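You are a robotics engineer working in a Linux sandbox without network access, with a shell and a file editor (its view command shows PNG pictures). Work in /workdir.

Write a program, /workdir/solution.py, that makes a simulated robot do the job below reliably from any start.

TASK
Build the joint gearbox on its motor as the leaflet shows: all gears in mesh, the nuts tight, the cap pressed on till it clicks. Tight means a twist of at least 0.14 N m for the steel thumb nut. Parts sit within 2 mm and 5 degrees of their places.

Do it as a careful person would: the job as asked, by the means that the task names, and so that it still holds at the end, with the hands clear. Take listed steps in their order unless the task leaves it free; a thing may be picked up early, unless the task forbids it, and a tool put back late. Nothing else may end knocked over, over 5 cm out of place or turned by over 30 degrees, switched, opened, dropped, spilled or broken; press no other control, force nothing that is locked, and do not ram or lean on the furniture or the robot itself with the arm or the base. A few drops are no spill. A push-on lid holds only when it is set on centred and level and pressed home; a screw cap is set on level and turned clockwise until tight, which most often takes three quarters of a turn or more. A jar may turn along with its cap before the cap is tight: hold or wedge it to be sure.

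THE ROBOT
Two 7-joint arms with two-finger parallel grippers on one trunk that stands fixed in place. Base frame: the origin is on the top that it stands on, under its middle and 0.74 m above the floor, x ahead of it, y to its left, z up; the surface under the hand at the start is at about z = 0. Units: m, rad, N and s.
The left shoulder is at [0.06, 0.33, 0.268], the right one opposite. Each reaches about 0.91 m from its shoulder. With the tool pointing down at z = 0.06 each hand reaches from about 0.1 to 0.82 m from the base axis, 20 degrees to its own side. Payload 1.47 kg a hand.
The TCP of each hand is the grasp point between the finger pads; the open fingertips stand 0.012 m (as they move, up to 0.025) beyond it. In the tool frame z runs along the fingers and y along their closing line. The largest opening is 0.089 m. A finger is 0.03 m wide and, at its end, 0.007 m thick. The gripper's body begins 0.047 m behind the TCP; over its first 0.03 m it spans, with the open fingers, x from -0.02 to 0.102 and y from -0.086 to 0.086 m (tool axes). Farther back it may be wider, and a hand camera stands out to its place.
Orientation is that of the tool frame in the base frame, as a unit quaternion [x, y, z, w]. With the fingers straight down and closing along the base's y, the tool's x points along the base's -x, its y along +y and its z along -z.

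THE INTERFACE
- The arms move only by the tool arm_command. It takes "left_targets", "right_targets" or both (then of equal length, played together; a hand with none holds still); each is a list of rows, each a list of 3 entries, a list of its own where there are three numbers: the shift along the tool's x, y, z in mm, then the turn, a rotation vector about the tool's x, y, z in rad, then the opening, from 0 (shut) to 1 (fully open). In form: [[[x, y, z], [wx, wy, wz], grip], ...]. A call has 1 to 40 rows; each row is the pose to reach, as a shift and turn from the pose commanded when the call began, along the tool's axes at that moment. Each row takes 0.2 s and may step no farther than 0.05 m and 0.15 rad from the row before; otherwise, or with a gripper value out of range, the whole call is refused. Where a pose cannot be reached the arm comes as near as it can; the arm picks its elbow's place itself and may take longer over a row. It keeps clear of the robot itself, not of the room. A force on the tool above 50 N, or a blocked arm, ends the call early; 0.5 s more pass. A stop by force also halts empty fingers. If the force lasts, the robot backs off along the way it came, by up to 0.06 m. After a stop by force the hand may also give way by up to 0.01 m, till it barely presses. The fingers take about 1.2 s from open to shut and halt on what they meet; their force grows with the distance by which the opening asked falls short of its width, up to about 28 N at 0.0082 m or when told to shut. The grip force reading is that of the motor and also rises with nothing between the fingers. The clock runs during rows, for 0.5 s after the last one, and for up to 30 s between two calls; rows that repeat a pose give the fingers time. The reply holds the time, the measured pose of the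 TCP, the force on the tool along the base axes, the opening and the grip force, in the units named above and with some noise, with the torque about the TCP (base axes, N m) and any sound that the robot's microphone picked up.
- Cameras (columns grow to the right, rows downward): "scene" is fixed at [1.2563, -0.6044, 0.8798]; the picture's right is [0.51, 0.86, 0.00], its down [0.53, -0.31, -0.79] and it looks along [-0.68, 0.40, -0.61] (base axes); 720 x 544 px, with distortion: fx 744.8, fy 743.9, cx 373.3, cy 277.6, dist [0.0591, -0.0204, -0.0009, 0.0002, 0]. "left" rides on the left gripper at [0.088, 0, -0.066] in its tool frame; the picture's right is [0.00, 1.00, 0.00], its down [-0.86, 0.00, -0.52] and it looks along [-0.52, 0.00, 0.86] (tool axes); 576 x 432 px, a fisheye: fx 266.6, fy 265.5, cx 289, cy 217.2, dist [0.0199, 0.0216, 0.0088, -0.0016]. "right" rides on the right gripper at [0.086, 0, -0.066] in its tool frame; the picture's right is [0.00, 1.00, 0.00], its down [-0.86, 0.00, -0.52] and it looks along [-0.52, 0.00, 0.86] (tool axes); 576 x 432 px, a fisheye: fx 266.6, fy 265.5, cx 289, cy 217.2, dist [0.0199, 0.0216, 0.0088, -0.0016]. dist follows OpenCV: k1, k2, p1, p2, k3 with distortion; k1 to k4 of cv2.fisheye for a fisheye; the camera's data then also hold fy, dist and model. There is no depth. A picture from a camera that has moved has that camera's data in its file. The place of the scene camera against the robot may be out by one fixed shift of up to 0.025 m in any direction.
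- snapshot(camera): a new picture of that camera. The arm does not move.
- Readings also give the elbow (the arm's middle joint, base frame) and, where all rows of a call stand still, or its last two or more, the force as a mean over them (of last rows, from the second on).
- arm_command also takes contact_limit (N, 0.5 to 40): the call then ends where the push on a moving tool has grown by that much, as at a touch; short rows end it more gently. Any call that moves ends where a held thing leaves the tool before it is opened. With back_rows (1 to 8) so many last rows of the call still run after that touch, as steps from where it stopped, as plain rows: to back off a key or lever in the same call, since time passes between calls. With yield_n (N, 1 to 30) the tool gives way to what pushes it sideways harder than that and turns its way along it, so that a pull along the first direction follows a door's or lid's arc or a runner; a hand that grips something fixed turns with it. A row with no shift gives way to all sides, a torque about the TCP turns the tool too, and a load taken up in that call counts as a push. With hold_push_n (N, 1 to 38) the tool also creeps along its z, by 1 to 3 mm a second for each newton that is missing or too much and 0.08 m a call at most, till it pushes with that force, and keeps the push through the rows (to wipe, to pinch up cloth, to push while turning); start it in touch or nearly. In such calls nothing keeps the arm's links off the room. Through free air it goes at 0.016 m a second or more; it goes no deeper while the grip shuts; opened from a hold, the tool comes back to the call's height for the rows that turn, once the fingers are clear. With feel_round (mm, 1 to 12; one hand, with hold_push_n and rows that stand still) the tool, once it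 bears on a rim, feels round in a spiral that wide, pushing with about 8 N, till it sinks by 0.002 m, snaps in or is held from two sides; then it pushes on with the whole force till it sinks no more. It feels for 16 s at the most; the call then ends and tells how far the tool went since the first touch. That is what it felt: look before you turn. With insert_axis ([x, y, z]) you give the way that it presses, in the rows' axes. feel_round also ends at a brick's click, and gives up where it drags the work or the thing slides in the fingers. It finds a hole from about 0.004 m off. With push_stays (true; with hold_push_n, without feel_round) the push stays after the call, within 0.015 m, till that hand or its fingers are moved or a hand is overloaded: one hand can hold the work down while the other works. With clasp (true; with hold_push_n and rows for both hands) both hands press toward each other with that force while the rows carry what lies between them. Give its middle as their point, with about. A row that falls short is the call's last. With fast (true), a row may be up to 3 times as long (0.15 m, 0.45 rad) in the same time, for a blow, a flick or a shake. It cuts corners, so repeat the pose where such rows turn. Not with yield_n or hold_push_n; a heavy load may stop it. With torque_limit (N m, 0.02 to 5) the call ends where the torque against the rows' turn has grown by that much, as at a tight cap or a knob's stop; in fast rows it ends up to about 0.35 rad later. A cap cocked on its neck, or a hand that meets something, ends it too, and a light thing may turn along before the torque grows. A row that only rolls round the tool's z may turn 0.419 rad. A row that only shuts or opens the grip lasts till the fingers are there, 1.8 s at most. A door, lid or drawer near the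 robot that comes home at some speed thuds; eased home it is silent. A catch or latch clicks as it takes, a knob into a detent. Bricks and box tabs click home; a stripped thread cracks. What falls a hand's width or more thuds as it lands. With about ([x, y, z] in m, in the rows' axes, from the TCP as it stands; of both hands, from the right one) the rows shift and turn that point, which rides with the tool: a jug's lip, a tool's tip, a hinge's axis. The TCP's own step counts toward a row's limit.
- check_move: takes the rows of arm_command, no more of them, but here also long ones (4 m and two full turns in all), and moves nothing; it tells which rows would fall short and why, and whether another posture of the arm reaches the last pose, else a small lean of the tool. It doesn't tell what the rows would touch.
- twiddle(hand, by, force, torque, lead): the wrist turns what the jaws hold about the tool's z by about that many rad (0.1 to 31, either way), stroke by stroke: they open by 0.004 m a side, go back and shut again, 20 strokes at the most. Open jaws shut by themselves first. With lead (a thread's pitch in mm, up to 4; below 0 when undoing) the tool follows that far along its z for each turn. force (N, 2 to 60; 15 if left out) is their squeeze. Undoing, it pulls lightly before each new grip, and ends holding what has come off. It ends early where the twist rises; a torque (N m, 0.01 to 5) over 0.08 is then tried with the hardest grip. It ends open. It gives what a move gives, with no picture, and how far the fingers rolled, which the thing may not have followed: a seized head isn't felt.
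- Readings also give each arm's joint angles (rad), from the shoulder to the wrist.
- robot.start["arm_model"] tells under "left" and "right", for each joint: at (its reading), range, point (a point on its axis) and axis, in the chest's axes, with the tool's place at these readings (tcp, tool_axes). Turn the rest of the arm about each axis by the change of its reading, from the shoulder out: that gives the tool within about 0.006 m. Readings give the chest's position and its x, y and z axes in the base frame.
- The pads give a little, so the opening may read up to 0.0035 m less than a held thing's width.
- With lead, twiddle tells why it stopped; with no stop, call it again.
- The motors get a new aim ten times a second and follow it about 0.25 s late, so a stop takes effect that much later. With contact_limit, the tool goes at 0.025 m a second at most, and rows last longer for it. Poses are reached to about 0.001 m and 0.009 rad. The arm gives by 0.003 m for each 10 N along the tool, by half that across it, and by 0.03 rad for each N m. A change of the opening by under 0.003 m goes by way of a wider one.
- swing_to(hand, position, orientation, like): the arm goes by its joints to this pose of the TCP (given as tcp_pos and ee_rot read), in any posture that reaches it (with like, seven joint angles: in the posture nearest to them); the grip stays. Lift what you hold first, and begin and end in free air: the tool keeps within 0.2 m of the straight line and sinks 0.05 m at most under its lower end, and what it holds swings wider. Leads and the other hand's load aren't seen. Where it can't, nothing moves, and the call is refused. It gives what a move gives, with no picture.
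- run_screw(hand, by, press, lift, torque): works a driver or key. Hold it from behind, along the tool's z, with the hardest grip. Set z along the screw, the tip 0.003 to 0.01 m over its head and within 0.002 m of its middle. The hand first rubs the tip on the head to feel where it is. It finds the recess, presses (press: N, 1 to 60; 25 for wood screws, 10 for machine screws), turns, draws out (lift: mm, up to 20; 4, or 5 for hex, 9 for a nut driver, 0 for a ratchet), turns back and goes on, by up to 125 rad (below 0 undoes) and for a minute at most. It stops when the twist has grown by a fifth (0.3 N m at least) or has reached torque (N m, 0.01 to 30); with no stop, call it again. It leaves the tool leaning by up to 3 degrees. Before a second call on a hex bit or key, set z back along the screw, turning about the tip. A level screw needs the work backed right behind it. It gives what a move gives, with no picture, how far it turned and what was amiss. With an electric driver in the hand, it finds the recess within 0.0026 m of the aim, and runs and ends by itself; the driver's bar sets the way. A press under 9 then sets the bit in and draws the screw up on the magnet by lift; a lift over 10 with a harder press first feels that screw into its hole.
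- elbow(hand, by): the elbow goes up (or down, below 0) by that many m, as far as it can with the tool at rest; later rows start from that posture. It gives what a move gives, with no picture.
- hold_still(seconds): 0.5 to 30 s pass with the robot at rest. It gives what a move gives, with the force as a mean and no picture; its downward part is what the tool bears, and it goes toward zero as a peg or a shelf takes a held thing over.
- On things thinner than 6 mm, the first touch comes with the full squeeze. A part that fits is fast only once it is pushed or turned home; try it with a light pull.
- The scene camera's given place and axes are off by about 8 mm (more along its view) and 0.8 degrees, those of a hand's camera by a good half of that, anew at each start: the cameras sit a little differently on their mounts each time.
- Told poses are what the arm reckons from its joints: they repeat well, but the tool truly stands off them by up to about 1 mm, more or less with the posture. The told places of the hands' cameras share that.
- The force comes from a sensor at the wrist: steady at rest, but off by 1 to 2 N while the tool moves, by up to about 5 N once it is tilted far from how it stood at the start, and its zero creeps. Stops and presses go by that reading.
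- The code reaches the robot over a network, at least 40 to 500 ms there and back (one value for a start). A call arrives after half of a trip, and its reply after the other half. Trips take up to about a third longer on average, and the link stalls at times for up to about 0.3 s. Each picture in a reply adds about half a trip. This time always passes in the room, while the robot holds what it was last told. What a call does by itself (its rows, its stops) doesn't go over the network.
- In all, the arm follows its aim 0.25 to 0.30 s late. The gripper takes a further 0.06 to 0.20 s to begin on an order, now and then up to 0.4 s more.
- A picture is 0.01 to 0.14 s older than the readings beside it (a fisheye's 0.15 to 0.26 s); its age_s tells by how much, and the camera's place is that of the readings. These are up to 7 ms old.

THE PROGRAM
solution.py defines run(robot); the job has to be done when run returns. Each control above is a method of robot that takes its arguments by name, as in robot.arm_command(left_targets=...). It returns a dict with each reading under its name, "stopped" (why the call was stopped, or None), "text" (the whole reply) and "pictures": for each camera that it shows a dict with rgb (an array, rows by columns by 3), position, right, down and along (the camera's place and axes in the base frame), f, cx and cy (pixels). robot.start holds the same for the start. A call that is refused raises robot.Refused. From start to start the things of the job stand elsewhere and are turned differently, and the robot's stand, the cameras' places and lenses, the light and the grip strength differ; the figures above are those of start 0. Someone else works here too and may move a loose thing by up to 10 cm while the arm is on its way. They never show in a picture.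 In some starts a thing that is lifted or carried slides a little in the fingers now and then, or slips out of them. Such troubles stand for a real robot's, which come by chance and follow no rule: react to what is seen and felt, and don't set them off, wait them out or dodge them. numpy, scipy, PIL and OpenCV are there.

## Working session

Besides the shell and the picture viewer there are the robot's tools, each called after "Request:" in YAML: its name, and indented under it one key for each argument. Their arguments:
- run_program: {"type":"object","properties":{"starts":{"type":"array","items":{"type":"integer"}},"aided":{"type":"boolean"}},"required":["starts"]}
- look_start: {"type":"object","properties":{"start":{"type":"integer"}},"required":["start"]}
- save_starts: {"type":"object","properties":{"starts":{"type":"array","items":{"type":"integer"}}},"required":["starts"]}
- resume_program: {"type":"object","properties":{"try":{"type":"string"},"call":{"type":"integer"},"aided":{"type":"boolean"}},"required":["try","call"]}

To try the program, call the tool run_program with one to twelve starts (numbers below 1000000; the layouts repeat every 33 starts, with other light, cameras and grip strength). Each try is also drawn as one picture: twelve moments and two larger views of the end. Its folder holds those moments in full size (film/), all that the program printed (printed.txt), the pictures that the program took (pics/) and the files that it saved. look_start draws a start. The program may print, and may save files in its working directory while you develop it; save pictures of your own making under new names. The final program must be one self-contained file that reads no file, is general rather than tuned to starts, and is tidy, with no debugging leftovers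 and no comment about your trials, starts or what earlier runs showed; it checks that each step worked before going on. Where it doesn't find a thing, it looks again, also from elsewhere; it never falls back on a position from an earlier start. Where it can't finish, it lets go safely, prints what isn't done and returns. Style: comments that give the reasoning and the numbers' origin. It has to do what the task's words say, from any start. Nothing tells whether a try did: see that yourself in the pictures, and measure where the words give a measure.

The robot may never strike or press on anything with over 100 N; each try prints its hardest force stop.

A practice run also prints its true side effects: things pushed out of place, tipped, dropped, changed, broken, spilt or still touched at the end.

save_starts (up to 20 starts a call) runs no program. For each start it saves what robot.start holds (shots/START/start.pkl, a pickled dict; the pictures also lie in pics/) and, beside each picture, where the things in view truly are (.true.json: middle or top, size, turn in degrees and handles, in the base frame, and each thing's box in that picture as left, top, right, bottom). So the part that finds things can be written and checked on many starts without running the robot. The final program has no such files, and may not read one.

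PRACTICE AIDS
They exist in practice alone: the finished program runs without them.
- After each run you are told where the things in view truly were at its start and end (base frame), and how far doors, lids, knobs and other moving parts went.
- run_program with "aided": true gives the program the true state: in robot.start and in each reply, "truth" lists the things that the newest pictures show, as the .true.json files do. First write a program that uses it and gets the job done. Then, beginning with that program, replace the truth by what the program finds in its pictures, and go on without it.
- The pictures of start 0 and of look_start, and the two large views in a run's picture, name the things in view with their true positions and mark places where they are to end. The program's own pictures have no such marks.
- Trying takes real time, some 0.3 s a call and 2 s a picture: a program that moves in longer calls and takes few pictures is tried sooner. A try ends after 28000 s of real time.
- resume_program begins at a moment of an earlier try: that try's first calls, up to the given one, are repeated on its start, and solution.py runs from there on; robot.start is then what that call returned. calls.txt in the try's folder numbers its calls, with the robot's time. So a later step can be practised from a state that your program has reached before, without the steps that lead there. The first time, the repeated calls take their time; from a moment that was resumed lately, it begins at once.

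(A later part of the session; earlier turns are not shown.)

```bash
cd /workdir; cat src/50_vision.py
```

```text
# ========================================= Matching outlines =========================================
# An outline is an array of edge points in the thing's own axes. A row holds x, y, the outward normal,
# the direction in which its wall faces, and the wall's lower and upper height: a wall that faces
# the camera shows its lower edge against the background, any other its upper edge.
# A pose is (x, y, z, turn about z, tilt about x, tilt about y).

def circle(radius, low, high, count=48, hole=False, middle=(0, 0)):
    spokes = heading(np.arange(count) * 2 * np.pi / count)[:, :2]
    normals = -spokes if hole else spokes
    return np.c_[middle + radius * spokes, normals, normals, np.tile([low, high], (count, 1))]


def edge(a, b, low, high, count):
    """A straight edge with the thing on its left."""
    normal = unit(np.array([b[1] - a[1], a[0] - b[0]], float))
    return np.c_[np.linspace(a, b, count), np.tile([*normal, *normal, low, high], (count, 1))]


def around(piece, count):
    """The piece repeated evenly round the z axis."""
    turns = turn(np.outer(np.arange(count) * 2 * np.pi / count, UP))[:, :2, :2]
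    return np.vstack([np.c_[(piece[:, :6].reshape(-1, 2) @ t.T).reshape(-1, 6), piece[:, 6:]] for t in turns])


def tooth(base, base_width, tip, tip_width, low, high):
    """Both flanks and the tip of a tooth along the x axis, between two radii (all in mm)."""
    way = np.sign(tip - base)
    corners = np.array([(base, -way * base_width / 2), (tip, -way * tip_width / 2),
                        (tip, way * tip_width / 2), (base, way * base_width / 2)]) * MM
    piece = np.vstack([edge(*corners[:2], low * MM, high * MM, 3), edge(*corners[2:], low * MM, high * MM, 3)])
    piece[:, 4:6] = way, 0
    return piece


def outlines():
    """For each kind, pairs of (map, outline). Colour is coarse in the pictures, so teeth and holes
    are also matched by brightness: top faces catch more light than walls. A nut's wall is left
    out, as it mirrors what is round it."""
    ring_teeth = around(tooth(54.5, 5.2, 51.5, 2.6, 0, 16), 84).reshape(42, 2, -1, 8)[:, 1].reshape(-1, 8)
    carrier_arm = np.vstack([edge(*np.multiply(ends, MM), 0, CARRIER.height, count) for ends, count in (
        (((14, -10), (39, -10)), 8), (((44.5, -4), (44.5, 4)), 4), (((39, 10), (14, 10)), 8))]
        + [circle(3.65 * MM, 1 * MM, CARRIER.height, 8, True, (STUD_CIRCLE, 0))])

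    def gear(kind, flanks, bore):
        return [(kind, around(tooth(*flanks, 0, 12), kind.repeats)), ("bright", around(tooth(*flanks, 12, 12), kind.repeats)),
                ("bright", circle(bore * MM, kind.height, kind.height, 40, hole=True))]

    return {RING: [(RING, circle(60.8 * MM, 0, RING.height, 126)), (RING, ring_teeth)],
            PLANET: gear(PLANET, (17.0, 3.8, 19.6, 2.5), 5.2), SUN: gear(SUN, (13.3, 3.4, 16.0, 2.4), 4.2),
            CARRIER: [(CARRIER, around(carrier_arm, 3))],
            NUT: [(NUT, circle(10.2 * MM, NUT.height, NUT.height, 32)),
                  ("bright", circle(3.1 * MM, NUT.height, NUT.height, 32, hole=True))],
            CAP: [("dark", circle(8.7 * MM, 0, CAP.height - 0.5 * MM))]}


OUTLINES = outlines()
SHIFTS, SPIN, TILTS = np.eye(6)[:3], np.eye(6)[3], np.eye(6)[4:]      # directions in which to vary a pose


def placed(view, outline, poses):
    """The outline's points and normals in the base frame, for each pose."""
    axes = turn(np.c_[poses[:, 4:], np.zeros(len(poses))]) @ turn(np.outer(poses[:, 3], UP))
    points, normals, facing = (outline[:, i:i + 2] @ axes[:, :, :2].transpose(0, 2, 1) for i in (0, 2, 4))
    points = points + poses[:, None, :3]
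    heights = np.where(((view.place - points) * facing).sum(-1) > 0, outline[:, 6], outline[:, 7])
    return points + heights[..., None] * axes[:, None, :, 2], normals


def contrast(view, key, outline, poses, reach):
    """How much higher the map is just inside than just outside each point, from -1 to 1."""
    points, normals = placed(view, outline, poses)
    inside, outside_ = view.sample(view.maps[key], np.array([points - reach * normals, points + reach * normals]))
    return np.tanh(2 * (inside - outside_)) if key in ("bright", "dark") else inside - outside_


def search(score, pose, moves, counts):
    """The best pose on a grid of so many moves each way, then on ever finer small grids.
    `score` takes poses and the grid's relative fineness."""
    moves = np.array(moves)
    wide = np.array(list(itertools.product(*[range(-count, count + 1) for count in counts])))
    poses = pose + wide @ moves
    pose = poses[np.argmax(np.concatenate([score(some, 1.0) for some in np.array_split(poses, 1 + len(poses) // 2000)]))]
    near = np.array(list(itertools.product((0, -1, 1), repeat=len(moves)))) @ moves
    for fineness in 0.5 ** np.arange(1, 6):
        for _ in range(6):
            best = np.argmax(score(pose + fineness * near, fineness))
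            pose = pose + fineness * near[best]
            if best == 0:
                break
    return pose


def match(views, pieces, pose, moves, counts, coarse, fine):
    """Fits an outline to the views. Contrast is taken `coarse` apart at first and `fine` at last.
    Returns the pose, the mean contrast of the points in view, and their share of all points."""
    def contrasts(poses, reach):
        return np.hstack([contrast(view, key, outline, poses, reach) for view in views for key, outline in pieces])

    def score(poses, fineness):
        reach = max(fine, coarse * fineness)        # two reaches give a peak in place of a plateau
        return np.nansum(contrasts(poses, reach), 1) + np.nansum(contrasts(poses, reach / 2), 1)

    pose = search(score, np.array(pose, float), moves, counts)
    values = contrasts(pose[None], 1.5 * fine)
    seen = np.isfinite(values)
    return pose, np.nansum(values) / max(seen.sum(), 1), seen.mean()


# ========================================== Finding things ==========================================

PLATE_OUTLINE = around(edge((PLATE_HALF, -0.055), (PLATE_HALF, 0.055), 0, PLATE_TOP, 14), 4)
CELL = 2.5 * MM         # of the grid on which parts are spotted; about a pixel from half a metre
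CORES = {RING: (0.051, 0.061), CARRIER: (0, 0.03), SUN: (0, 0.014), CAP: (0, 0.008), PLANET: (0, 0.019), NUT: (0, 0.009)}
MOTOR_PIECES = [("thing", PLATE_OUTLINE), ("thing", circle(RIM_OUTER, RIM_TOP, RIM_TOP))]
MOTOR_EDGES = np.vstack([piece for _, piece in MOTOR_PIECES])[:, [0, 1, 2, 3, 4, 5, 7, 7]]      # the upper ones show best


def leaflet_outline():
    """The leaflet's lower edge and sides; it leans along x from the middle of its lower edge."""
    half = LEAFLET_WIDTH / 2
    sides = [edge((LEAFLET_RUN, half), (0.01, half), 0, 0, 24), edge((0.01, -half), (LEAFLET_RUN, -half), 0, 0, 24)]
    for side in sides:
        side[:, 6:] = side[:, :1] * LEAFLET_HEIGHT / LEAFLET_RUN
    return np.vstack([edge((0, half), (0, -half), 0, 0, 40)] + sides)


def find_motor(views):
    """The place where all views show something of the motor's size with bare table round it."""
    spokes = heading(np.arange(12) * np.pi / 6)
    body = np.vstack([r * spokes + UP * z for r, z in ((0.02, RIM_TOP), (0.05, RIM_TOP), (0.055, PLATE_TOP))])
    places = np.array(list(itertools.product(np.arange(0.1, 0.85, 0.01), np.arange(-0.6, 0.6, 0.01), [0.0])))
    score = 0
    for view in views:
        inside = view.sample(view.maps[NUT], places[:, None] + body)
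        beside = view.sample(view.maps["thing"], places[:, None] + 0.125 * np.vstack([spokes, spokes @ turn(UP * 0.26)]))
        score = score + 2 * np.nan_to_num(inside - 0.8).mean(1) + np.nan_to_num(0.5 - beside).mean(1)
    return places[np.argmax(score)]


def fit_motor(views, middle):
    """The motor's rough pose. Each camera is off in its own way, so each view is fitted by itself."""
    fits = [match([view], MOTOR_PIECES, [*middle, 0, 0, 0], [*SHIFTS[:2] * 0.008, SPIN * np.pi / 16],
                  (5, 5, 4), 0.016, 0.004) for view in views]
    poses = np.array([pose for pose, _, _ in fits])
    weights = np.array([max(quality * share, 0) for _, quality, share in fits])
    square = np.angle(weights ** 4 @ np.exp(4j * poses[:, 3])) / 4
    return Motor(np.average(poses[:, :3], 0, weights ** 4 + 1e-9), square), weights.max()


def fit_leaflet(views, motor):
    """The leaflet stands within half a metre of the motor and roughly faces it."""
    pieces = [("thing", leaflet_outline())]
    fits = []
    for angle in motor.square + np.arange(4) * np.pi / 2:
        moves = [np.r_[heading(angle + a), 0, 0, 0] * 0.02 for a in (0, np.pi / 2)] + [SPIN * 0.1]
        pose, quality, share = match(views, pieces, [*motor.middle + 0.19 * heading(angle), angle, 0, 0],
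                                     moves, (5, 9, 4), 0.035, 0.006)
        fits.append((quality * share, angle, pose))
    quality, angle, pose = max(fits, key=lambda fit: fit[0])
    return (pose[:3], heading(pose[3])), heading(angle), quality


def edge_marks(view, outline, pose):
    """The outline's points that stand against bare table, and the pixels of the edges within 4 px of
    them. The colour maps would widen the thing. Green less the thing's own share of red is zero all
    over it, lit or shaded, and grows in proportion to the table's share of a pixel."""
    (points,), (normals,) = placed(view, outline, pose[None])
    across = normals * np.linalg.norm(points - view.place, axis=1, keepdims=True) / view.focal[0]
    steps = np.linspace(-4, 4, 33)
    lines = points[:, None] + steps[:, None] * across[:, None]
    thing = view.sample(view.maps["thing"], lines)
    good = (thing[:, 0] > 0.6) & (thing[:, -1] < 0.4)
    red, green = view.sample(view.rgb[..., :2].astype(np.float32) + 1, lines[good]).T
    table = green - red * green[:10].sum(0) / red[:10].sum(0)
    weights = np.maximum(ndimage.gaussian_filter1d(table, 3, axis=0, order=1), 1e-3) ** 4
    offsets = steps @ weights / weights.sum(0)
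    return outline[good], view.pixels(points[good] + offsets[:, None] * across[good])


def track_motor(view, motor):
    """The motor's pose in one near view, good to about 1 mm, and how well it fits."""
    def misses(x):
        (points,), (normals,) = placed(view, rows, np.r_[x[:2], 0, x[2], 0, 0][None])
        return ((view.on_level(pixels, points[:, 2:]) - points) * normals).sum(1) / MM

    pose, quality, _ = match([view], MOTOR_PIECES, [*motor.middle, motor.square, 0, 0],
                             [*SHIFTS[:2] * 0.003, SPIN * 0.04], (3, 3, 2), 0.006, 0.002)
    rows, pixels = edge_marks(view, MOTOR_EDGES, pose)
    if len(rows) < 20:
        return motor, 0.0
    x = least_squares(misses, pose[[0, 1, 3]], loss="soft_l1", f_scale=0.2, x_scale=0.003).x
    return Motor(at_height(x, 0), x[2], motor.stud + x[2] - motor.square), quality


def calibrate(views, told, motor):
    """The camera mount and the motor's pose with which one hand's views of the motor agree best,
    and the median miss in pixels."""
    def misses(x):
        pose, result = np.r_[x[6:8], 0, x[8], 0, 0], []
        for view, (rows, pixels) in zip(views, marks):
            view.mount(x[:6])
            (points,), (normals,) = placed(view, rows, pose[None])
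            miss = ((view.on_level(pixels, points[:, 2:]) - points) * normals).sum(1)
            result.append(miss / np.linalg.norm(points - view.place, axis=1) * view.focal[0])
        # What no view shows is settled by how far a mount is said to be off along and about each axis.
        return np.concatenate(result + [(x[:6] - told) / np.repeat([0.0025, 0.0045], 3)])

    x = np.r_[told, motor.middle[:2], motor.square]
    poses = [match([view], MOTOR_PIECES, [*motor.middle, motor.square, 0, 0],
                   [*SHIFTS[:2] * 0.004, SPIN * 0.04], (4, 4, 2), 0.008, 0.002)[0] for view in views]
    for _ in range(3):
        marks = [edge_marks(view, MOTOR_EDGES, pose) for view, pose in zip(views, poses)]
        x = least_squares(misses, x, loss="soft_l1", f_scale=0.3, x_scale=0.003).x
        poses = [np.r_[x[6:8], 0, x[8], 0, 0]] * len(views)
    return x[:6], Motor(poses[0][:3], x[8]), np.median(np.abs(misses(x)))


def find_stud(views, motor):
    """One stud lies square to the foot. On the smooth tray the studs show as strong edges."""
    def edges(angle):
        studs = motor.middle + STUD_CIRCLE * heading(angle + THIRD * np.arange(3))
        skins = THREAD_RADIUS * heading(np.arange(8) * np.pi / 4) + UP * np.linspace(0.065, 0.09, 6)[:, None, None]
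        return sum(np.nansum(view.sample(image, studs[:, None, None] + skins)) for view, image in zip(views, images))

    images = [ndimage.gaussian_gradient_magnitude(np.log(view.rgb.mean(-1, dtype=np.float32) + 8), 1) for view in views]
    return max(motor.square + np.arange(4) * np.pi / 2, key=edges)


def band(inner, outer):
    """A kernel that averages between two radii on the spotting grid."""
    cells = np.arange(-int(outer / CELL), int(outer / CELL) + 1) * CELL
    radii = np.hypot(*np.meshgrid(cells, cells))
    kernel = ((radii >= inner) & (radii <= outer)).astype(np.float32)
    return kernel / kernel.sum()


def spot(view, room):
    """Brings the room's list of loose parts up to date with a view.

    Each colour map is laid flat on the table, where a part is a patch of its own size with bare
    table round it. What the view does not show counts a little against a part."""
    cells = [np.arange(0.015 - size / 2, size / 2 - 0.015, CELL) for size in (BENCH_DEPTH, BENCH_WIDTH)]
    table = room.motor.middle + np.dstack(np.meshgrid(*cells, 0.0)) @ turn(UP * bearing(room.wall[0])).T
    blocked = view.covered(room.solids())
    steep = apart(table, view.place) < 1.6 * view.place[2]      # flatter rays smear a part too far
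    anything = np.maximum(view.maps["thing"], view.maps[CAP] ** 3)
    for kind, core in CORES.items():
        foot = kind.bases[0]
        layers = np.where(blocked[..., None], np.float32("nan"), np.dstack([view.maps[kind], anything]))
        flat = view.sample(layers, table + UP * (foot + kind.height / 2))
        unseen = ~steep | np.isnan(flat[..., 0])
        flat[unseen] = 0.3
        filled = cv2.filter2D(flat, -1, band(*core)) * (1.4 if kind is CARRIER else 1)     # gaps between arms
        beside = cv2.filter2D(flat[..., 1], -1, band(kind.radius + 0.009, kind.radius + 0.018))
        score = cv2.GaussianBlur(filled[..., 0] - 1.5 * beside, (0, 0), 1)
        if kind in (NUT, CAP):      # or it might be a bit of something larger
            score -= 3 * cv2.filter2D(unseen.astype(np.float32), -1, band(0, kind.radius + 0.006))
        room.parts = [part for part in room.parts if part.kind is not kind
                      or filled[..., 1].flat[apart(table, part.middle).argmin()] > 0.2]
        while score.max() > 0.45:
            place = table.reshape(-1, 3)[score.argmax()] + UP * foot
            part = Part(kind, place, trust=score.max() + 10 * kind.radius - np.linalg.norm(place - view.place) / 2)
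            if kind is CARRIER:     # how it is turned decides from where it can be grasped
                part = measure(view, part, 0.009)[0]
            rivals = [other for other in room.parts if overlap(part, other)]
            if all(part.trust > other.trust - 0.05 * (other.kind is kind) and not other.examined for other in rivals):
                room.parts = [other for other in room.parts if other not in rivals] + [part]
            score[apart(table, place) < 1.8 * kind.radius + 0.005] = 0


def overlap(a, b):
    """Whether two sightings can't both be true. Something may lie inside the ring, though, and the
    carrier on its block."""
    inside = (a.kind is RING) != (b.kind is RING) and apart(a.middle, b.middle) < 0.04
    stacked = {a.kind, b.kind} == {CARRIER, BLOCK}
    return not (inside or stacked) and apart(a.middle, b.middle) < 0.85 * (a.kind.radius + b.kind.radius)


def measure(view, part, slack):
    """Fits a part that stands upright to the view, within `slack` of where it is thought to be.
    Returns the part and how well it fits, from 0 to 1."""
    kind, fits = part.kind, []
    ray = (part.place - view.place) / (part.place - view.place)[2]
    for foot in kind.bases:
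        pose = np.r_[part.place + ray * (foot - part.place[2]), part.angle, 0, 0]
        step = 0.003 if kind in (RING, CARRIER) else 0.001
        moves, counts = [*SHIFTS[:2] * step], [int(np.ceil(slack / step))] * 2
        if kind in (RING, PLANET, SUN):     # first as a plain drum, since teeth have many near misses
            drum = circle(kind.radius, 0, RING.height) if kind is RING else circle(kind.radius - 0.002, 0, TEETH)
            pose = match([view], [(kind, drum)], pose, moves, counts, 0.006, 0.004)[0]
            step, moves, counts = 0.0007, [*SHIFTS[:2] * 0.0007], [3, 3]
        if kind.repeats:
            moves, counts = moves + [SPIN * kind.period / 12], counts + [6]
        pose, quality, share = match([view], OUTLINES[kind], pose, moves, counts, 2 * step, 0.0008)
        fits.append((Part(kind, pose[:3], pose[3], trust=part.trust), quality * min(1, 2 * share)))
    return max(fits, key=lambda fit: fit[1])


def refit(view, part, way, slack):
    """Fits a part in the fingers, which may lie up to `slack` off along `way` and be turned a little.
    Returns it and how well it fits."""
    kind = part.kind
    moves, counts = [np.r_[way * 0.001, 0, 0, 0]], [int(slack / 0.001)]
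    if kind in (PLANET, SUN):
        moves, counts = moves + [SPIN * kind.period / 16], counts + [5]
    pose, quality, _ = match([view], OUTLINES[kind], part.pose, moves, counts, 0.0016, 0.0008)
    return Part.posed(kind, pose), quality


def locate(view, ring, pivot):
    """Fits the ring, which may have slid down, turned, and tipped about the pads at `pivot`."""
    tips = [np.r_[np.cross(axis, ring.place - pivot), 0, axis[:2]] * 0.035 for axis in np.eye(3)[:2]]
    moves = [SHIFTS[2] * 0.002, *tips, *SHIFTS[:2] * 0.001, SPIN * 0.01]
    pose, quality, _ = match([view], OUTLINES[RING], ring.pose, moves, (5, 3, 3, 0, 0, 0), 0.003, 0.0008)
    return Part.posed(RING, pose), quality


def inspect(views, kind, seat):
    """Fits a part that is on its stud or in the tray, at its seat or up to 42 mm above it, as high
    as it could hang. Its bore is filled now, and left out. Returns it and how well it fits."""
    pieces = OUTLINES[kind][:-1] if kind in (PLANET, SUN, NUT) else OUTLINES[kind]
    moves, counts = [SHIFTS[2] * 0.001], [22]
    if kind.repeats:
        count = 30 if kind is CARRIER else 6
        moves, counts = moves + [SPIN * kind.period / (2 * count)], counts + [count]
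    pose = match(views, pieces, np.r_[seat + UP * 0.02, 0, 0, 0], moves, counts, 0.002, 0.0008)[0]
    moves = [*SHIFTS[:2] * 0.0005] + moves[len(views) == 1:]        # one view can't tell near from high
    if kind is RING and len(views) > 1:
        moves += [*TILTS * 0.02]
    pose, quality, _ = match(views, pieces, pose, moves, [1] * len(moves), 0.0015, 0.0008)
    return Part.posed(kind, pose), quality
```

```bash
cd /workdir; cat src/55_tumbled.py; sed -n 1,330p src/60_job.py
```

```text
# ================================== Parts that may lie any way up ==================================

def cast(origin, rays, kind, poses):
    """For each pose (rows) and ray (columns): whether it sees the part's own colour, and whether its
    bore. Polished steel shows the table's colour wherever it mirrors the ray downward."""
    axes = turn(np.c_[poses[:, 4:], np.zeros(len(poses))])[:, :, 2]
    start, rays, axes = (array.astype(np.float32) for array in (origin - poses[:, :3], rays, axes))
    level, climb = (start * axes).sum(1, keepdims=True), axes @ rays.T + 1e-7   # along the part's axis
    slant = 1.0001 - climb ** 2
    nearest = (level * climb - start @ rays.T) / slant      # how far on the ray passes the axis
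    miss = (start ** 2).sum(1, keepdims=True) - level ** 2 - slant * nearest ** 2       # and by how much, squared
    depth, wall = np.ones_like(climb), np.zeros_like(climb)
    for radius, low, high in DRUMS[kind].tolist():
        half, ends = np.sqrt(np.maximum(radius ** 2 - miss, 0) / slant), ((low - level) / climb, (high - level) / climb)
        enter = np.maximum(nearest - half, np.minimum(*ends))
        hit = (enter < np.minimum(nearest + half, np.maximum(*ends))) & (enter < depth)
        depth, wall = np.where(hit, enter, depth), np.where(hit, (enter == nearest - half) / np.float32(radius), wall)
    bore = (wall == 0) & (miss + slant * (depth - nearest) ** 2 < BORES[kind] ** 2) & ((climb > 0) | (kind is not CAP))
    shown = (depth < 1) & ~bore
    if kind is NUT:
        outward = start[:, 2:] + depth * rays[:, 2] - (level + depth * climb) * axes[:, 2:]
        shown &= rays[:, 2] > 2 * np.where(wall > 0, slant * (depth - nearest) * outward * wall ** 2, climb * axes[:, 2:])
    return shown, bore


def drum_score(views, part, slack):
    """A function that scores poses of a small part: up to 1 for each ray that meets it, by how well
    the view there agrees. It is scaled by the number of such rays in an average pose."""
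    kind, patches = part.kind, []
    size = np.hypot(kind.radius, kind.height / 2)
    steps = np.linspace(-1, 1, 44) * (size + slack)
    for view in views:
        across = turn(np.cross(view.axes[:, 2], unit(part.middle - view.place))) @ view.axes[:, :2]
        points = part.middle + np.dstack(np.meshgrid(steps, steps)).reshape(-1, 2) @ across.T
        colour, bright = (view.sample(view.maps[key], points) for key in (kind, "bright"))
        usual = np.median(bright[colour > 0.5]) if (colour > 0.5).any() else np.nan
        gains = [2 * colour - 1, np.clip((usual - bright) / 0.2, 0, 3) - 1 + 0 * colour]      # a bore is darker by 0.4
        patches.append((view.place, unit(points - view.place), np.nan_to_num(gains)))
    count = len(views) * 2 * (size / (steps[1] - steps[0])) ** 2
    return lambda poses: sum(marks @ gain for origin, rays, gains in patches
                             for marks, gain in zip(cast(origin, rays, kind, poses), gains)) / count


def outline_score(views, part, slack):
    """A function that scores poses of the ring or the carrier by the mean contrast of its outline."""
    kind = part.kind
    outline = OUTLINES[kind][0][1]
    if kind is RING:
        outline = np.r_[circle(RING.radius, 0, RING.height), circle(0.053, 0, RING.height, hole=True)]
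    return lambda poses: np.mean([np.nan_to_num(contrast(view, kind, outline, poses, reach))
                                  for view in views for reach in (slack / 3, slack / 6)], (0, 2))


def fit_pose(views, part, slack, lowest, bands):
    """Fits a part within `slack` of where it is thought to be, with its lowest point in the range
    `lowest` and its axis in one of the `bands`: ranges of bearing and tilt. The bands are fitted one
    by one, as a part looks much the same either way up. Returns it and how well it fits."""
    def poses(x):
        tilts = x[4][:, None] * heading(x[3] + np.pi / 2)
        axes = turn(tilts)[:, :, 2]
        middles = np.c_[x[0], x[1], x[2] + kind.underside(axes[:, 2])]
        return np.c_[middles - axes * kind.height / 2, x[5], tilts[:, :2]]

    kind = part.kind
    score = (drum_score if kind in DRUMS else outline_score)(views, part, slack + np.ptp(lowest) / 4)
    where = [*np.add.outer(part.middle[:2], [-slack, slack]), lowest]
    spin = part.angle + np.array([-1.2, 1.2]) * (kind is CARRIER)
    best = min((differential_evolution(lambda x: -score(poses(x)), [*where, *band, spin], popsize=10, maxiter=40, tol=0,
                                       recombination=0.9, seed=0, vectorized=True, updating="deferred", polish=False)
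                for band in bands), key=lambda fit: fit.fun)
    return replace(Part.posed(kind, poses(best.x[:, None])[0]), trust=part.trust, examined=True), -best.fun


def band_round(axis):
    return np.add.outer([bearing(axis), np.arccos(np.clip(axis[2], -1, 1))], [-0.3, 0.3])


def identify(views, part, slack, lowest):
    """Fits a part whichever way up it lies; the ring and the carrier are too wide to stand on edge."""
    edges = np.radians([0, 25, 70, 110, 155, 180] if part.kind in DRUMS else [0, 15, 50])
    part, _ = fit_pose(views, part, slack, lowest, [((-3.6, 3.6), tilts) for tilts in zip(edges, edges[1:])])
    bands = [band_round(way * part.axes[:, 2]) for way in ((1, -1) if part.kind in DRUMS else (1,))]
    return fit_pose(views, part, 0.003, np.clip(part.lowest + np.array([-0.004, 0.004]), *lowest), bands)


def track(view, part):
    """Fits an examined part anew to one view, for where it lies; how it lies is taken as it was."""
    return fit_pose([view], part, 0.006, [part.lowest] * 2, [[band_round(part.axes[:, 2])[0], [part.slope] * 2]])


def keep_changes(view, before, kind):
    """Leaves in a kind's map only what has changed since an earlier view from the same pose."""
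    points, change = view.on_level(view.grid, RING.home + TEETH), 0
    for key, unit_change in (("green", 0.12), ("blue", 0.1), ("bright", 0.35)):
        old, new = np.nan_to_num(before.sample(before.maps[key], points)), view.maps[key]
        beyond = np.maximum(new - ndimage.maximum_filter(old, 3), ndimage.minimum_filter(old, 3) - new)
        change = np.maximum(change, beyond / unit_change)
    view.maps[kind] = view.maps[kind] * np.clip(2 * change - 0.5, 0, 1).astype(np.float32)


def find_fallen(pairs, kind, motor):
    """Finds a part that has fallen on or beside the motor, from pairs of views after and before."""
    views = [view for view, _ in pairs]
    for view, before in pairs:
        keep_changes(view, before, kind)
    cells = np.arange(-0.125, 0.125, CELL)
    fits = []
    for levels in (np.arange(TRAY_FLOOR, 0.1, 0.005), (0.0, PLATE_TOP)):
        places = motor.middle + np.stack(np.meshgrid(cells, cells, np.add(levels, kind.height / 2)), -1)
        seen = np.array([view.sample(view.maps[kind], places) for view in views])
        agreed = np.nansum(seen, 0) / np.maximum(np.isfinite(seen).sum(0), 1)
        filled = cv2.filter2D(agreed.astype(np.float32), -1, band(*CORES[kind]))
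        middle = places.reshape(-1, 3)[filled.argmax()]
        if filled.max() > 0.25:
            lowest = np.clip(middle[2] - kind.height / 2 + np.array([-0.015, 0.01]), levels[0] - 0.008, levels[-1])
            fits.append(identify(views, Part(kind, middle - UP * kind.height / 2), 0.006 + kind.radius / 4, lowest))
        for view in views:      # the tray hides what lies lower
            view.maps[kind][view.cover(motor.seat(None, RIM_TOP) + RIM_OUTER * heading(np.arange(16) * np.pi / 8))] = np.nan
    return max(fits, key=lambda fit: fit[1], default=(None, 0.0))
# ============================================== The job ==============================================

HOVER = 0.075               # over a grasp: the whole part shows, at about 0.7 mm a pixel
LIFT = 0.05                 # of a carried part: over all others, yet no long way to fall
OVER_MOTOR = 0.122          # the height of a carried part's foot before it is lowered
LEANS = (0.0, -0.35, -0.7, -1.0)    # for what lies out of upright reach; below 0 the camera is on top
LEAN_LIMITS = (-1.03, 0.63)         # beyond them the gripper's motor or its camera meets the table
NUT_TORQUE = 0.2            # the task asks for 0.14 at least

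Grasp = namedtuple("Grasp", "reach style width opening")


def top_grasps(part, lean, offset=0.0):
    """Places and axes of the tool from which the fingers close on the part from over its top, and how
    wide it is there. `offset` moves it off the middle of the pads."""
    kind, width, tips = part.kind, part.kind.width, part.kind.tips
    if kind is RING:            # across its wall, with the inner pad on two teeth
        spokes = np.repeat(np.arange(0, 42, 2) * kind.period, 2)
        yaws, spots = spokes + np.resize([0.5, -0.5], 42) * np.pi, 0.055 * heading(spokes)
    elif kind is CARRIER:       # leaning fingers would not centre in its fork; they take an arm
        by_arm = bool(lean or offset)
        spokes, width = np.repeat(np.arange(3) * THIRD, 2), 0.02 if by_arm else width
        yaws = spokes + np.resize([0, np.pi], 6) + (0 if by_arm else np.pi / 2)
        spots = (0.031 + abs(offset) if by_arm else CARRIER_ARM - width / 2) * heading(spokes)
        tips = tips if part.standing else 0.001
    else:                       # a planet off the pads' middle, so that the fingers fit inside the ring
        yaws = np.arange(24) * np.pi / 12
        spots = heading(yaws) * (offset or 0.006 * (kind is PLANET and not lean))
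    # Leaning fingers hold near their lower corner.
    axes, corner, tip = pointing_down(yaws, lean), FINGER_HALF_WIDTH * np.sign(lean), tip_length(width)
    places = spots - axes @ [corner * 2 / 3, 0, tip]
    places[:, 2] = tips - (axes @ [corner, 0, tip])[:, 2]
    places, axes = part.place + places @ part.axes.T, part.axes @ axes
    lowest = places[:, 2] + axes[:, 2, 2] * tip - np.abs(axes[:, 2, :2]) @ [FINGER_HALF_WIDTH, width / 2 + 0.012]
    places[:, 2] += np.maximum(0.001 - lowest, 0)
    level = np.abs(axes[:, 2, 1]) < 0.25        # or a finger would land on the part as it comes down
    return places[level], axes[level], width


def side_grasps(part, lean, turns, offset=0.0):
    """The same for a toppled part: across its widest drum, with the hand turned by `turns` from the
    bearing of its axis. Leaning the hand the other way then turns it toward upright."""
    (radius, low, high), axis = DRUMS[part.kind][0], part.axes[:, 2]
    waist, tip = part.place + axis * (low + high) / 2, tip_length(2 * radius)
    # The pads reach well past the waist, but their lower corner stays 1 mm over the ground.
    depth = 0.3 * radius
    spare = waist[2] - part.lowest - 0.001 - depth * np.cos(lean)
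    shift = offset or np.sign(lean) * max(FINGER_HALF_WIDTH - spare / max(abs(np.sin(lean)), 1e-3), 0)
    axes = pointing_down(bearing(axis) + (np.arange(12) * np.pi / 6 if abs(axis[2]) > 0.95 else np.array(turns)), lean)
    return waist - axes @ [shift, 0, tip - depth], axes, 2 * radius


def grasps(part):
    """All styles of grasp, the best first. The last ones are only good for getting a part out of a corner."""
    styles, offsets = [], (0.01, -0.01)
    if part.kind not in DRUMS or part.slope < 0.6:
        styles += [top_grasps(part, lean) for lean in LEANS] + [top_grasps(part, 0.0, offset) for offset in offsets]
    if part.kind in DRUMS and not part.standing:
        styles += [side_grasps(part, lean, [np.pi * (lean > 0)]) for lean in (*LEAN_LIMITS, -0.7, 0.3)]
        styles += [side_grasps(part, 0.0, [0, np.pi], offset) for offset in (0.0, *offsets)]
        styles += [side_grasps(part, lean, np.arange(12) * np.pi / 6) for lean in LEANS]
    return styles


def is_seated(part):
    """Whether no side of a part stands high. What could hold one up is 4.1 mm high at the least."""
    return part.place[2] + part.slope * part.kind.radius < part.kind.home + 0.0028


def best_of(reaches):
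    return min((reach for reach in reaches if reach), key=lambda reach: reach.cost, default=None)


class Job:
    def __init__(self, robot):
        self.robot, self.room = robot, Room()
        self.hands = [Hand(robot, side, self.room) for side in SIDES]
        self.hands[0].other, self.hands[1].other = self.hands[::-1]
        self.built = []         # (kind, its stud or None) of what is on the motor
        self.ring_angle = 0.0
        self.lifted_at = None   # where the last part was picked up
        self.misses = []        # parts that turned out not to be there, or could not be grasped
        self.tumbled = set()    # kinds of which a part may no longer stand upright
        self.gallery = []       # views of the motor as it was after the last step
        self.stray = None       # a part that has, or may have, fallen on the motor

    # ---- Getting to know the place ----

    def size_up(self):
        """Finds the motor and the leaflet roughly, without moving."""
        views = [hand.look() for hand in self.hands]
        views.insert(0, self.hands[0].view(self.robot.snapshot(camera="scene")["pictures"]["scene"], own=False))
        motor, quality = fit_motor(views, find_motor(views))
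        if quality < 0.35 or not self.set_room(views, motor, doubt=0.02):
            raise Trouble("the motor and the leaflet were not found")

    def set_room(self, views, motor, doubt):
        """The bench ends at a wall behind the leaflet."""
        leaflet, toward, quality = fit_leaflet(views, motor)
        if quality > 0.12:
            self.room.motor, self.room.leaflet, self.room.doubt = motor, leaflet, doubt
            self.room.wall = (toward, motor.middle @ toward + BENCH_DEPTH / 2)
        return quality > 0.12

    def look_from(self, hands, place, yaw):
        """A view from about that pose; nearer to the arm or turned a little if it has to be."""
        shifts, turns = (a.ravel() for a in np.meshgrid([0, 0.04, 0.08], [0, 0.35, -0.35]))
        reach = best_of(hand.reach(place + np.outer(shifts, unit(at_height(hand.arm.shoulder - place, 0))),
                                   pointing_down(yaw + turns), extra=30 * shifts + np.abs(turns)) for hand in hands)
        if reach:
            with suppress(NoWay):
                reach.hand.travel(reach.posture)
                return reach.hand.look()
        return None

    def circle_round(self, hands, place, yaws, back=0.0):
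        """Views from these sides, with the hand that far `back` from the place."""
        views = [self.look_from(hands, place - back * heading(yaw), yaw) for yaw in yaws]
        return [view for view in views if view]

    def learn(self, hand):
        """Calibrates a hand's camera on the bare motor. Turning over one spot shows where the tool's
        axis is in the picture; two heights give its direction. The high views also show the parts."""
        hand.grip(FULL_OPENING)
        first = bearing(self.room.motor.middle - hand.arm.shoulder) + np.pi
        rounds = []
        for height, way in ((0.15, 1), (0.28, -1)):
            rounds.append(self.circle_round([hand], self.room.motor.middle + UP * height, first + way * THIRD * np.arange(-1, 2)))
            if len(rounds[0]) < 2:
                raise Trouble(f"the {hand.side} hand can't get over the motor")
            mount, motor, miss = calibrate(sum(rounds, []), hand.told_mount, self.room.motor)
            note("calibrated", hand.side, (mount - hand.told_mount) / MM, motor.middle / MM, np.degrees(motor.square), miss)
            if miss > 0.8:
                raise Trouble(f"the {hand.side} camera's views of the motor don't agree")
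            hand.mount = mount
        motor.stud = find_stud(rounds[0], motor) if hand.other.motor is None else hand.other.motor.stud
        motor.stud += wrap(motor.square - motor.stud, np.pi / 2)
        hand.motor, self.gallery = motor, rounds[0]
        self.set_room(sum(rounds, []), motor, doubt=0.003)
        for view in rounds[1]:
            spot(view, self.room)

    def get_ready(self):
        """The arm with less room goes second, so that the other has made way."""
        self.size_up()
        for hand in self.hands:
            hand.motor = None
        for hand in sorted(self.hands, key=lambda hand: -hand.slack(hand.q).min()):
            self.learn(hand)

    def candidates(self, kind):
        """What has been sighted of a kind, the likeliest first."""
        def worth(part):
            misses = sum(miss.kind is kind and apart(miss.place, part.place) < 0.02 for miss in self.misses)
            return part.trust - 10 * kind.radius - 0.4 * misses

        return sorted((part for part in self.room.parts if part.kind is kind and worth(part) > 0), key=worth)[::-1]

    def search(self, kind):
        """Looks over the bench from one place after another, till a part of that kind shows."""
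        for radius, count, twist in ((0.0, 3, 1.0), (0.22, 8, 0.0), (0.30, 8, np.pi)):
            for angle in np.arange(count) * 2 * np.pi / count:
                if self.candidates(kind):
                    return self.candidates(kind)[0]
                view = self.look_from(self.hands, self.room.motor.middle + radius * heading(angle) + UP * 0.25, angle + twist)
                if view:
                    spot(view, self.room)
        raise Lost(f"no {kind.name} was found")

    def examine(self, part):
        """Finds out from four sides how a part lies that may have tumbled."""
        kind, room = part.kind, self.room
        part.trust = min(part.trust, 10 * kind.radius + 0.3)       # any new sighting counts for more
        yaws = bearing(room.motor.middle - part.place) + np.pi / 4 + np.arange(4) * np.pi / 2
        views = self.circle_round(self.hands, at_height(part.place, 0.07 + kind.radius / 2), yaws, back=0.02)
        for view in views:
            spot(view, room)
            view.maps[kind][view.covered(room.solids())] = np.nan
        part = self.sighted(kind, part.middle)
        if part:
            seen, quality = identify(views, part, 0.014, (-0.001, 0.016)) if views else (part, 0.0)
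            note("examined", len(views), kind.name, seen.middle / MM, "slope", np.degrees(seen.slope), "az", np.degrees(bearing(seen.axes[:, 2])), "low", seen.lowest / MM, quality)
            if quality > 0.2:
                room.parts[room.parts.index(part)] = replace(seen, trust=part.trust + 0.5)
            else:
                self.misses.append(part)

    def find_stray(self):
        """Takes the last views of the motor again, and sees whether a part has come to lie on it."""
        kind, room, pairs = self.stray.kind, self.room, []
        for before in self.gallery:
            before.hand.travel(before.posture)
            before.hand.grip(before.opening)
            pairs.append((before.hand.look(), before))
        part, quality = find_fallen(pairs, kind, self.gallery[0].hand.motor)
        note("stray", kind.name, *((part.middle / MM, "slope", np.degrees(part.slope), "az", np.degrees(bearing(part.axes[:, 2])), "low", part.lowest / MM) if part else ()), quality)
        room.parts.remove(self.stray)
        self.stray = replace(part, trust=self.stray.trust) if quality > 0.15 else None
        if self.stray:
            room.parts = [other for other in room.parts if not overlap(part, other)] + [self.stray]

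    def sighted(self, kind, place):
        near = [part for part in self.room.parts if part.kind is kind and apart(part.middle, place) < 0.03]
        return min(near, key=lambda part: apart(part.middle, place), default=None)

    # ---- Picking up ----

    def plan_grasp(self, part):
        """The best way to grasp a part; with 7 mm of play a side, if there is room for that."""
        for (style, (places, axes, width)), play in itertools.product(enumerate(grasps(part)), (0.007, 0.003)):
            opening = width + 2 * play
            reach = best_of(self.reach_in(hand, places, axes, HOVER, opening) if part is self.stray
                            else hand.reach(places, axes, HOVER, part, opening=opening) for hand in self.hands)
            if reach:
                return Grasp(reach, style, width, opening)
        return None

    def measure_below(self, hand, part):
        """Measures a part once more from over it, as things get moved. Returns None if it is not as expected."""
        kind, room, view = part.kind, self.room, hand.look()
        spot(view, room)
        part = self.sighted(kind, part.middle)
        if part is None or (kind in self.tumbled and not part.examined):
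            note("gone", kind.name)
            return None
        seen, quality = measure(view, part, 0.009) if part.standing else track(view, part)
        note("measured", hand.side, kind.name, seen.middle / MM, np.degrees(seen.angle), np.degrees(seen.slope), quality)
        if quality < (0.15 if part.examined else 0.35):
            self.misses.append(part)
            self.tumbled.add(kind)
            part.examined = False
            return None
        seen.examined = part.examined
        room.parts[room.parts.index(part)] = seen
        if kind is CARRIER and seen.standing and seen.place[2] > 0 and all(other.kind is not BLOCK for other in room.parts):
            room.parts.append(Part(BLOCK, at_height(seen.place, 0), trust=np.inf))
        return seen

    def approach(self, kind):
        """Brings an open hand over a part of that kind. Returns the part and how to grasp it."""
        for _ in range(16):
            part = self.search(kind)
            if kind in self.tumbled and not part.examined:
                self.find_stray() if part is self.stray else self.examine(part)
                continue
            grasp = self.plan_grasp(part)
            try:
                if grasp is None:
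                    raise NoWay
                hand = grasp.reach.hand
                hand.travel(grasp.reach.posture)
            except NoWay:
                note("no grasp", kind.name, part.place / MM, grasp is None)
                self.misses.append(part)
                continue
            note("style", grasp.style, hand.side, grasp.opening / MM)
            hand.grip(grasp.opening)
            if part is self.stray:
                return part, grasp
            part = self.measure_below(hand, part)
            if part and grasp.style < len(grasps(part)):
                places, axes, _ = grasps(part)[grasp.style]
                close = (apart(places, hand.place) < 0.03) & (np.linalg.norm(rotvec(hand.axes.T @ axes), axis=1) < 0.3)
                reach = hand.reach(places[close], axes[close], HOVER, part, opening=grasp.opening)
                if reach and hand.can_go(reach.place, reach.axes):
                    return part, grasp._replace(reach=reach)
        raise Trouble(f"no {kind.name} could be measured")

    def close_on(self, part, grasp):
        """Lowers the open fingers round a part, closes them and looks how it sits between them. One
        that has tumbled is known less well, and only has to be held."""
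        reach, kind = grasp.reach, part.kind
        hand, exact = reach.hand, part.standing and part is not self.stray
        part.examined = False       # from now on it may get pushed about
        hand.go(reach.place + UP * (HOVER - 0.02), reach.axes)
        high = hand.lower(reach.place, reach.axes, 0.03, limit=6)
        if high > (0.002 if exact else 0.006):
            raise Trouble(f"the fingers met something beside the {kind.name}")
        if high > 0.002:
            hand.move(hand.aim[0] + UP * 0.001)
        hand.grip(0.0)
        note("grip", kind.name, hand.width / MM, (hand.place - reach.place) / MM)
        if abs(hand.width - grasp.width) > (0.0025 if exact else 0.48 * grasp.width):
            raise Trouble(f"what the fingers closed on was not as wide as a {kind.name}")
        # Closing has pushed the part to the middle between the pads.
        closing = hand.axes[:, 1]
        part = replace(part, place=part.place + closing * ((hand.place - reach.place) @ closing))
        if not exact:
            return hand.hold(part)
        seen, quality = refit(hand.look(), part, unit(np.cross(closing, UP)), 0.012)
        note("gripped", (seen.place - part.place) @ hand.axes / MM, np.degrees(seen.angle - part.angle), quality)
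        if quality < 0.15 or apart(seen.place, part.place) > 0.004:
            raise Trouble(f"the {kind.name} is not in the middle of the fingers")
        hand.hold(seen if kind not in (RING, CARRIER) else part)

    @staticmethod
    def check_hold(hand, view):
        """Sees whether the held part has slid down in the fingers, and returns where it is now."""
        part = hand.holding()
        pads = hand.place + hand.axes[:, 2] * (tip_length(hand.width) - 0.004)
        seen, quality = locate(view, part, pads) if part.kind is RING else refit(view, part, UP, 0.012)
        note("hold", (seen.place - part.place) @ hand.axes / MM, "spin", np.degrees(seen.angle - part.angle), "tilt", np.degrees(seen.tilt), quality)
        if quality < 0.15:
            raise Trouble(f"the {part.kind.name} has shifted in the fingers")
        hand.hold(seen)
        return seen

    def check_motor(self, hand, view):
        """The motor stands loose, so sideways pushes can shift it."""
        motor, quality = track_motor(view, hand.motor)
        shift, spin = motor.middle - hand.motor.middle, motor.square - hand.motor.square
        note("motor", shift / MM, np.degrees(spin), quality)
        if quality > 0.3 and (np.linalg.norm(shift) > 0.0018 or abs(spin) > 0.035):
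            spin *= abs(spin) > 0.02        # less than that is the fit's own error
            for each in self.hands:
                each.motor = Motor(each.motor.middle + shift, each.motor.square + spin, each.motor.stud + spin)
            self.room.motor, self.ring_angle = hand.motor, self.ring_angle + spin

    def lift(self, hand):
        """Raises what has just been grasped; with care from the motor, where it may be caught."""
        part = hand.holding()
        outward = at_height(part.middle - self.room.motor.middle, 0)
        under_tray = RIM_OUTER + part.kind.radius + 0.003 - np.linalg.norm(outward)
        if part.middle[2] > TRAY_FLOOR - 0.01:
            return hand.go(hand.aim[0] + UP * (OVER_MOTOR - part.lowest), step=0.005, contact_limit=10)
        if under_tray > 0:
            hand.go(hand.aim[0] + unit(outward) * under_tray + UP * 0.004, step=0.005, contact_limit=10)
        hand.go(hand.aim[0] + UP * LIFT, step=0.012)

    def fetch(self, kind):
```

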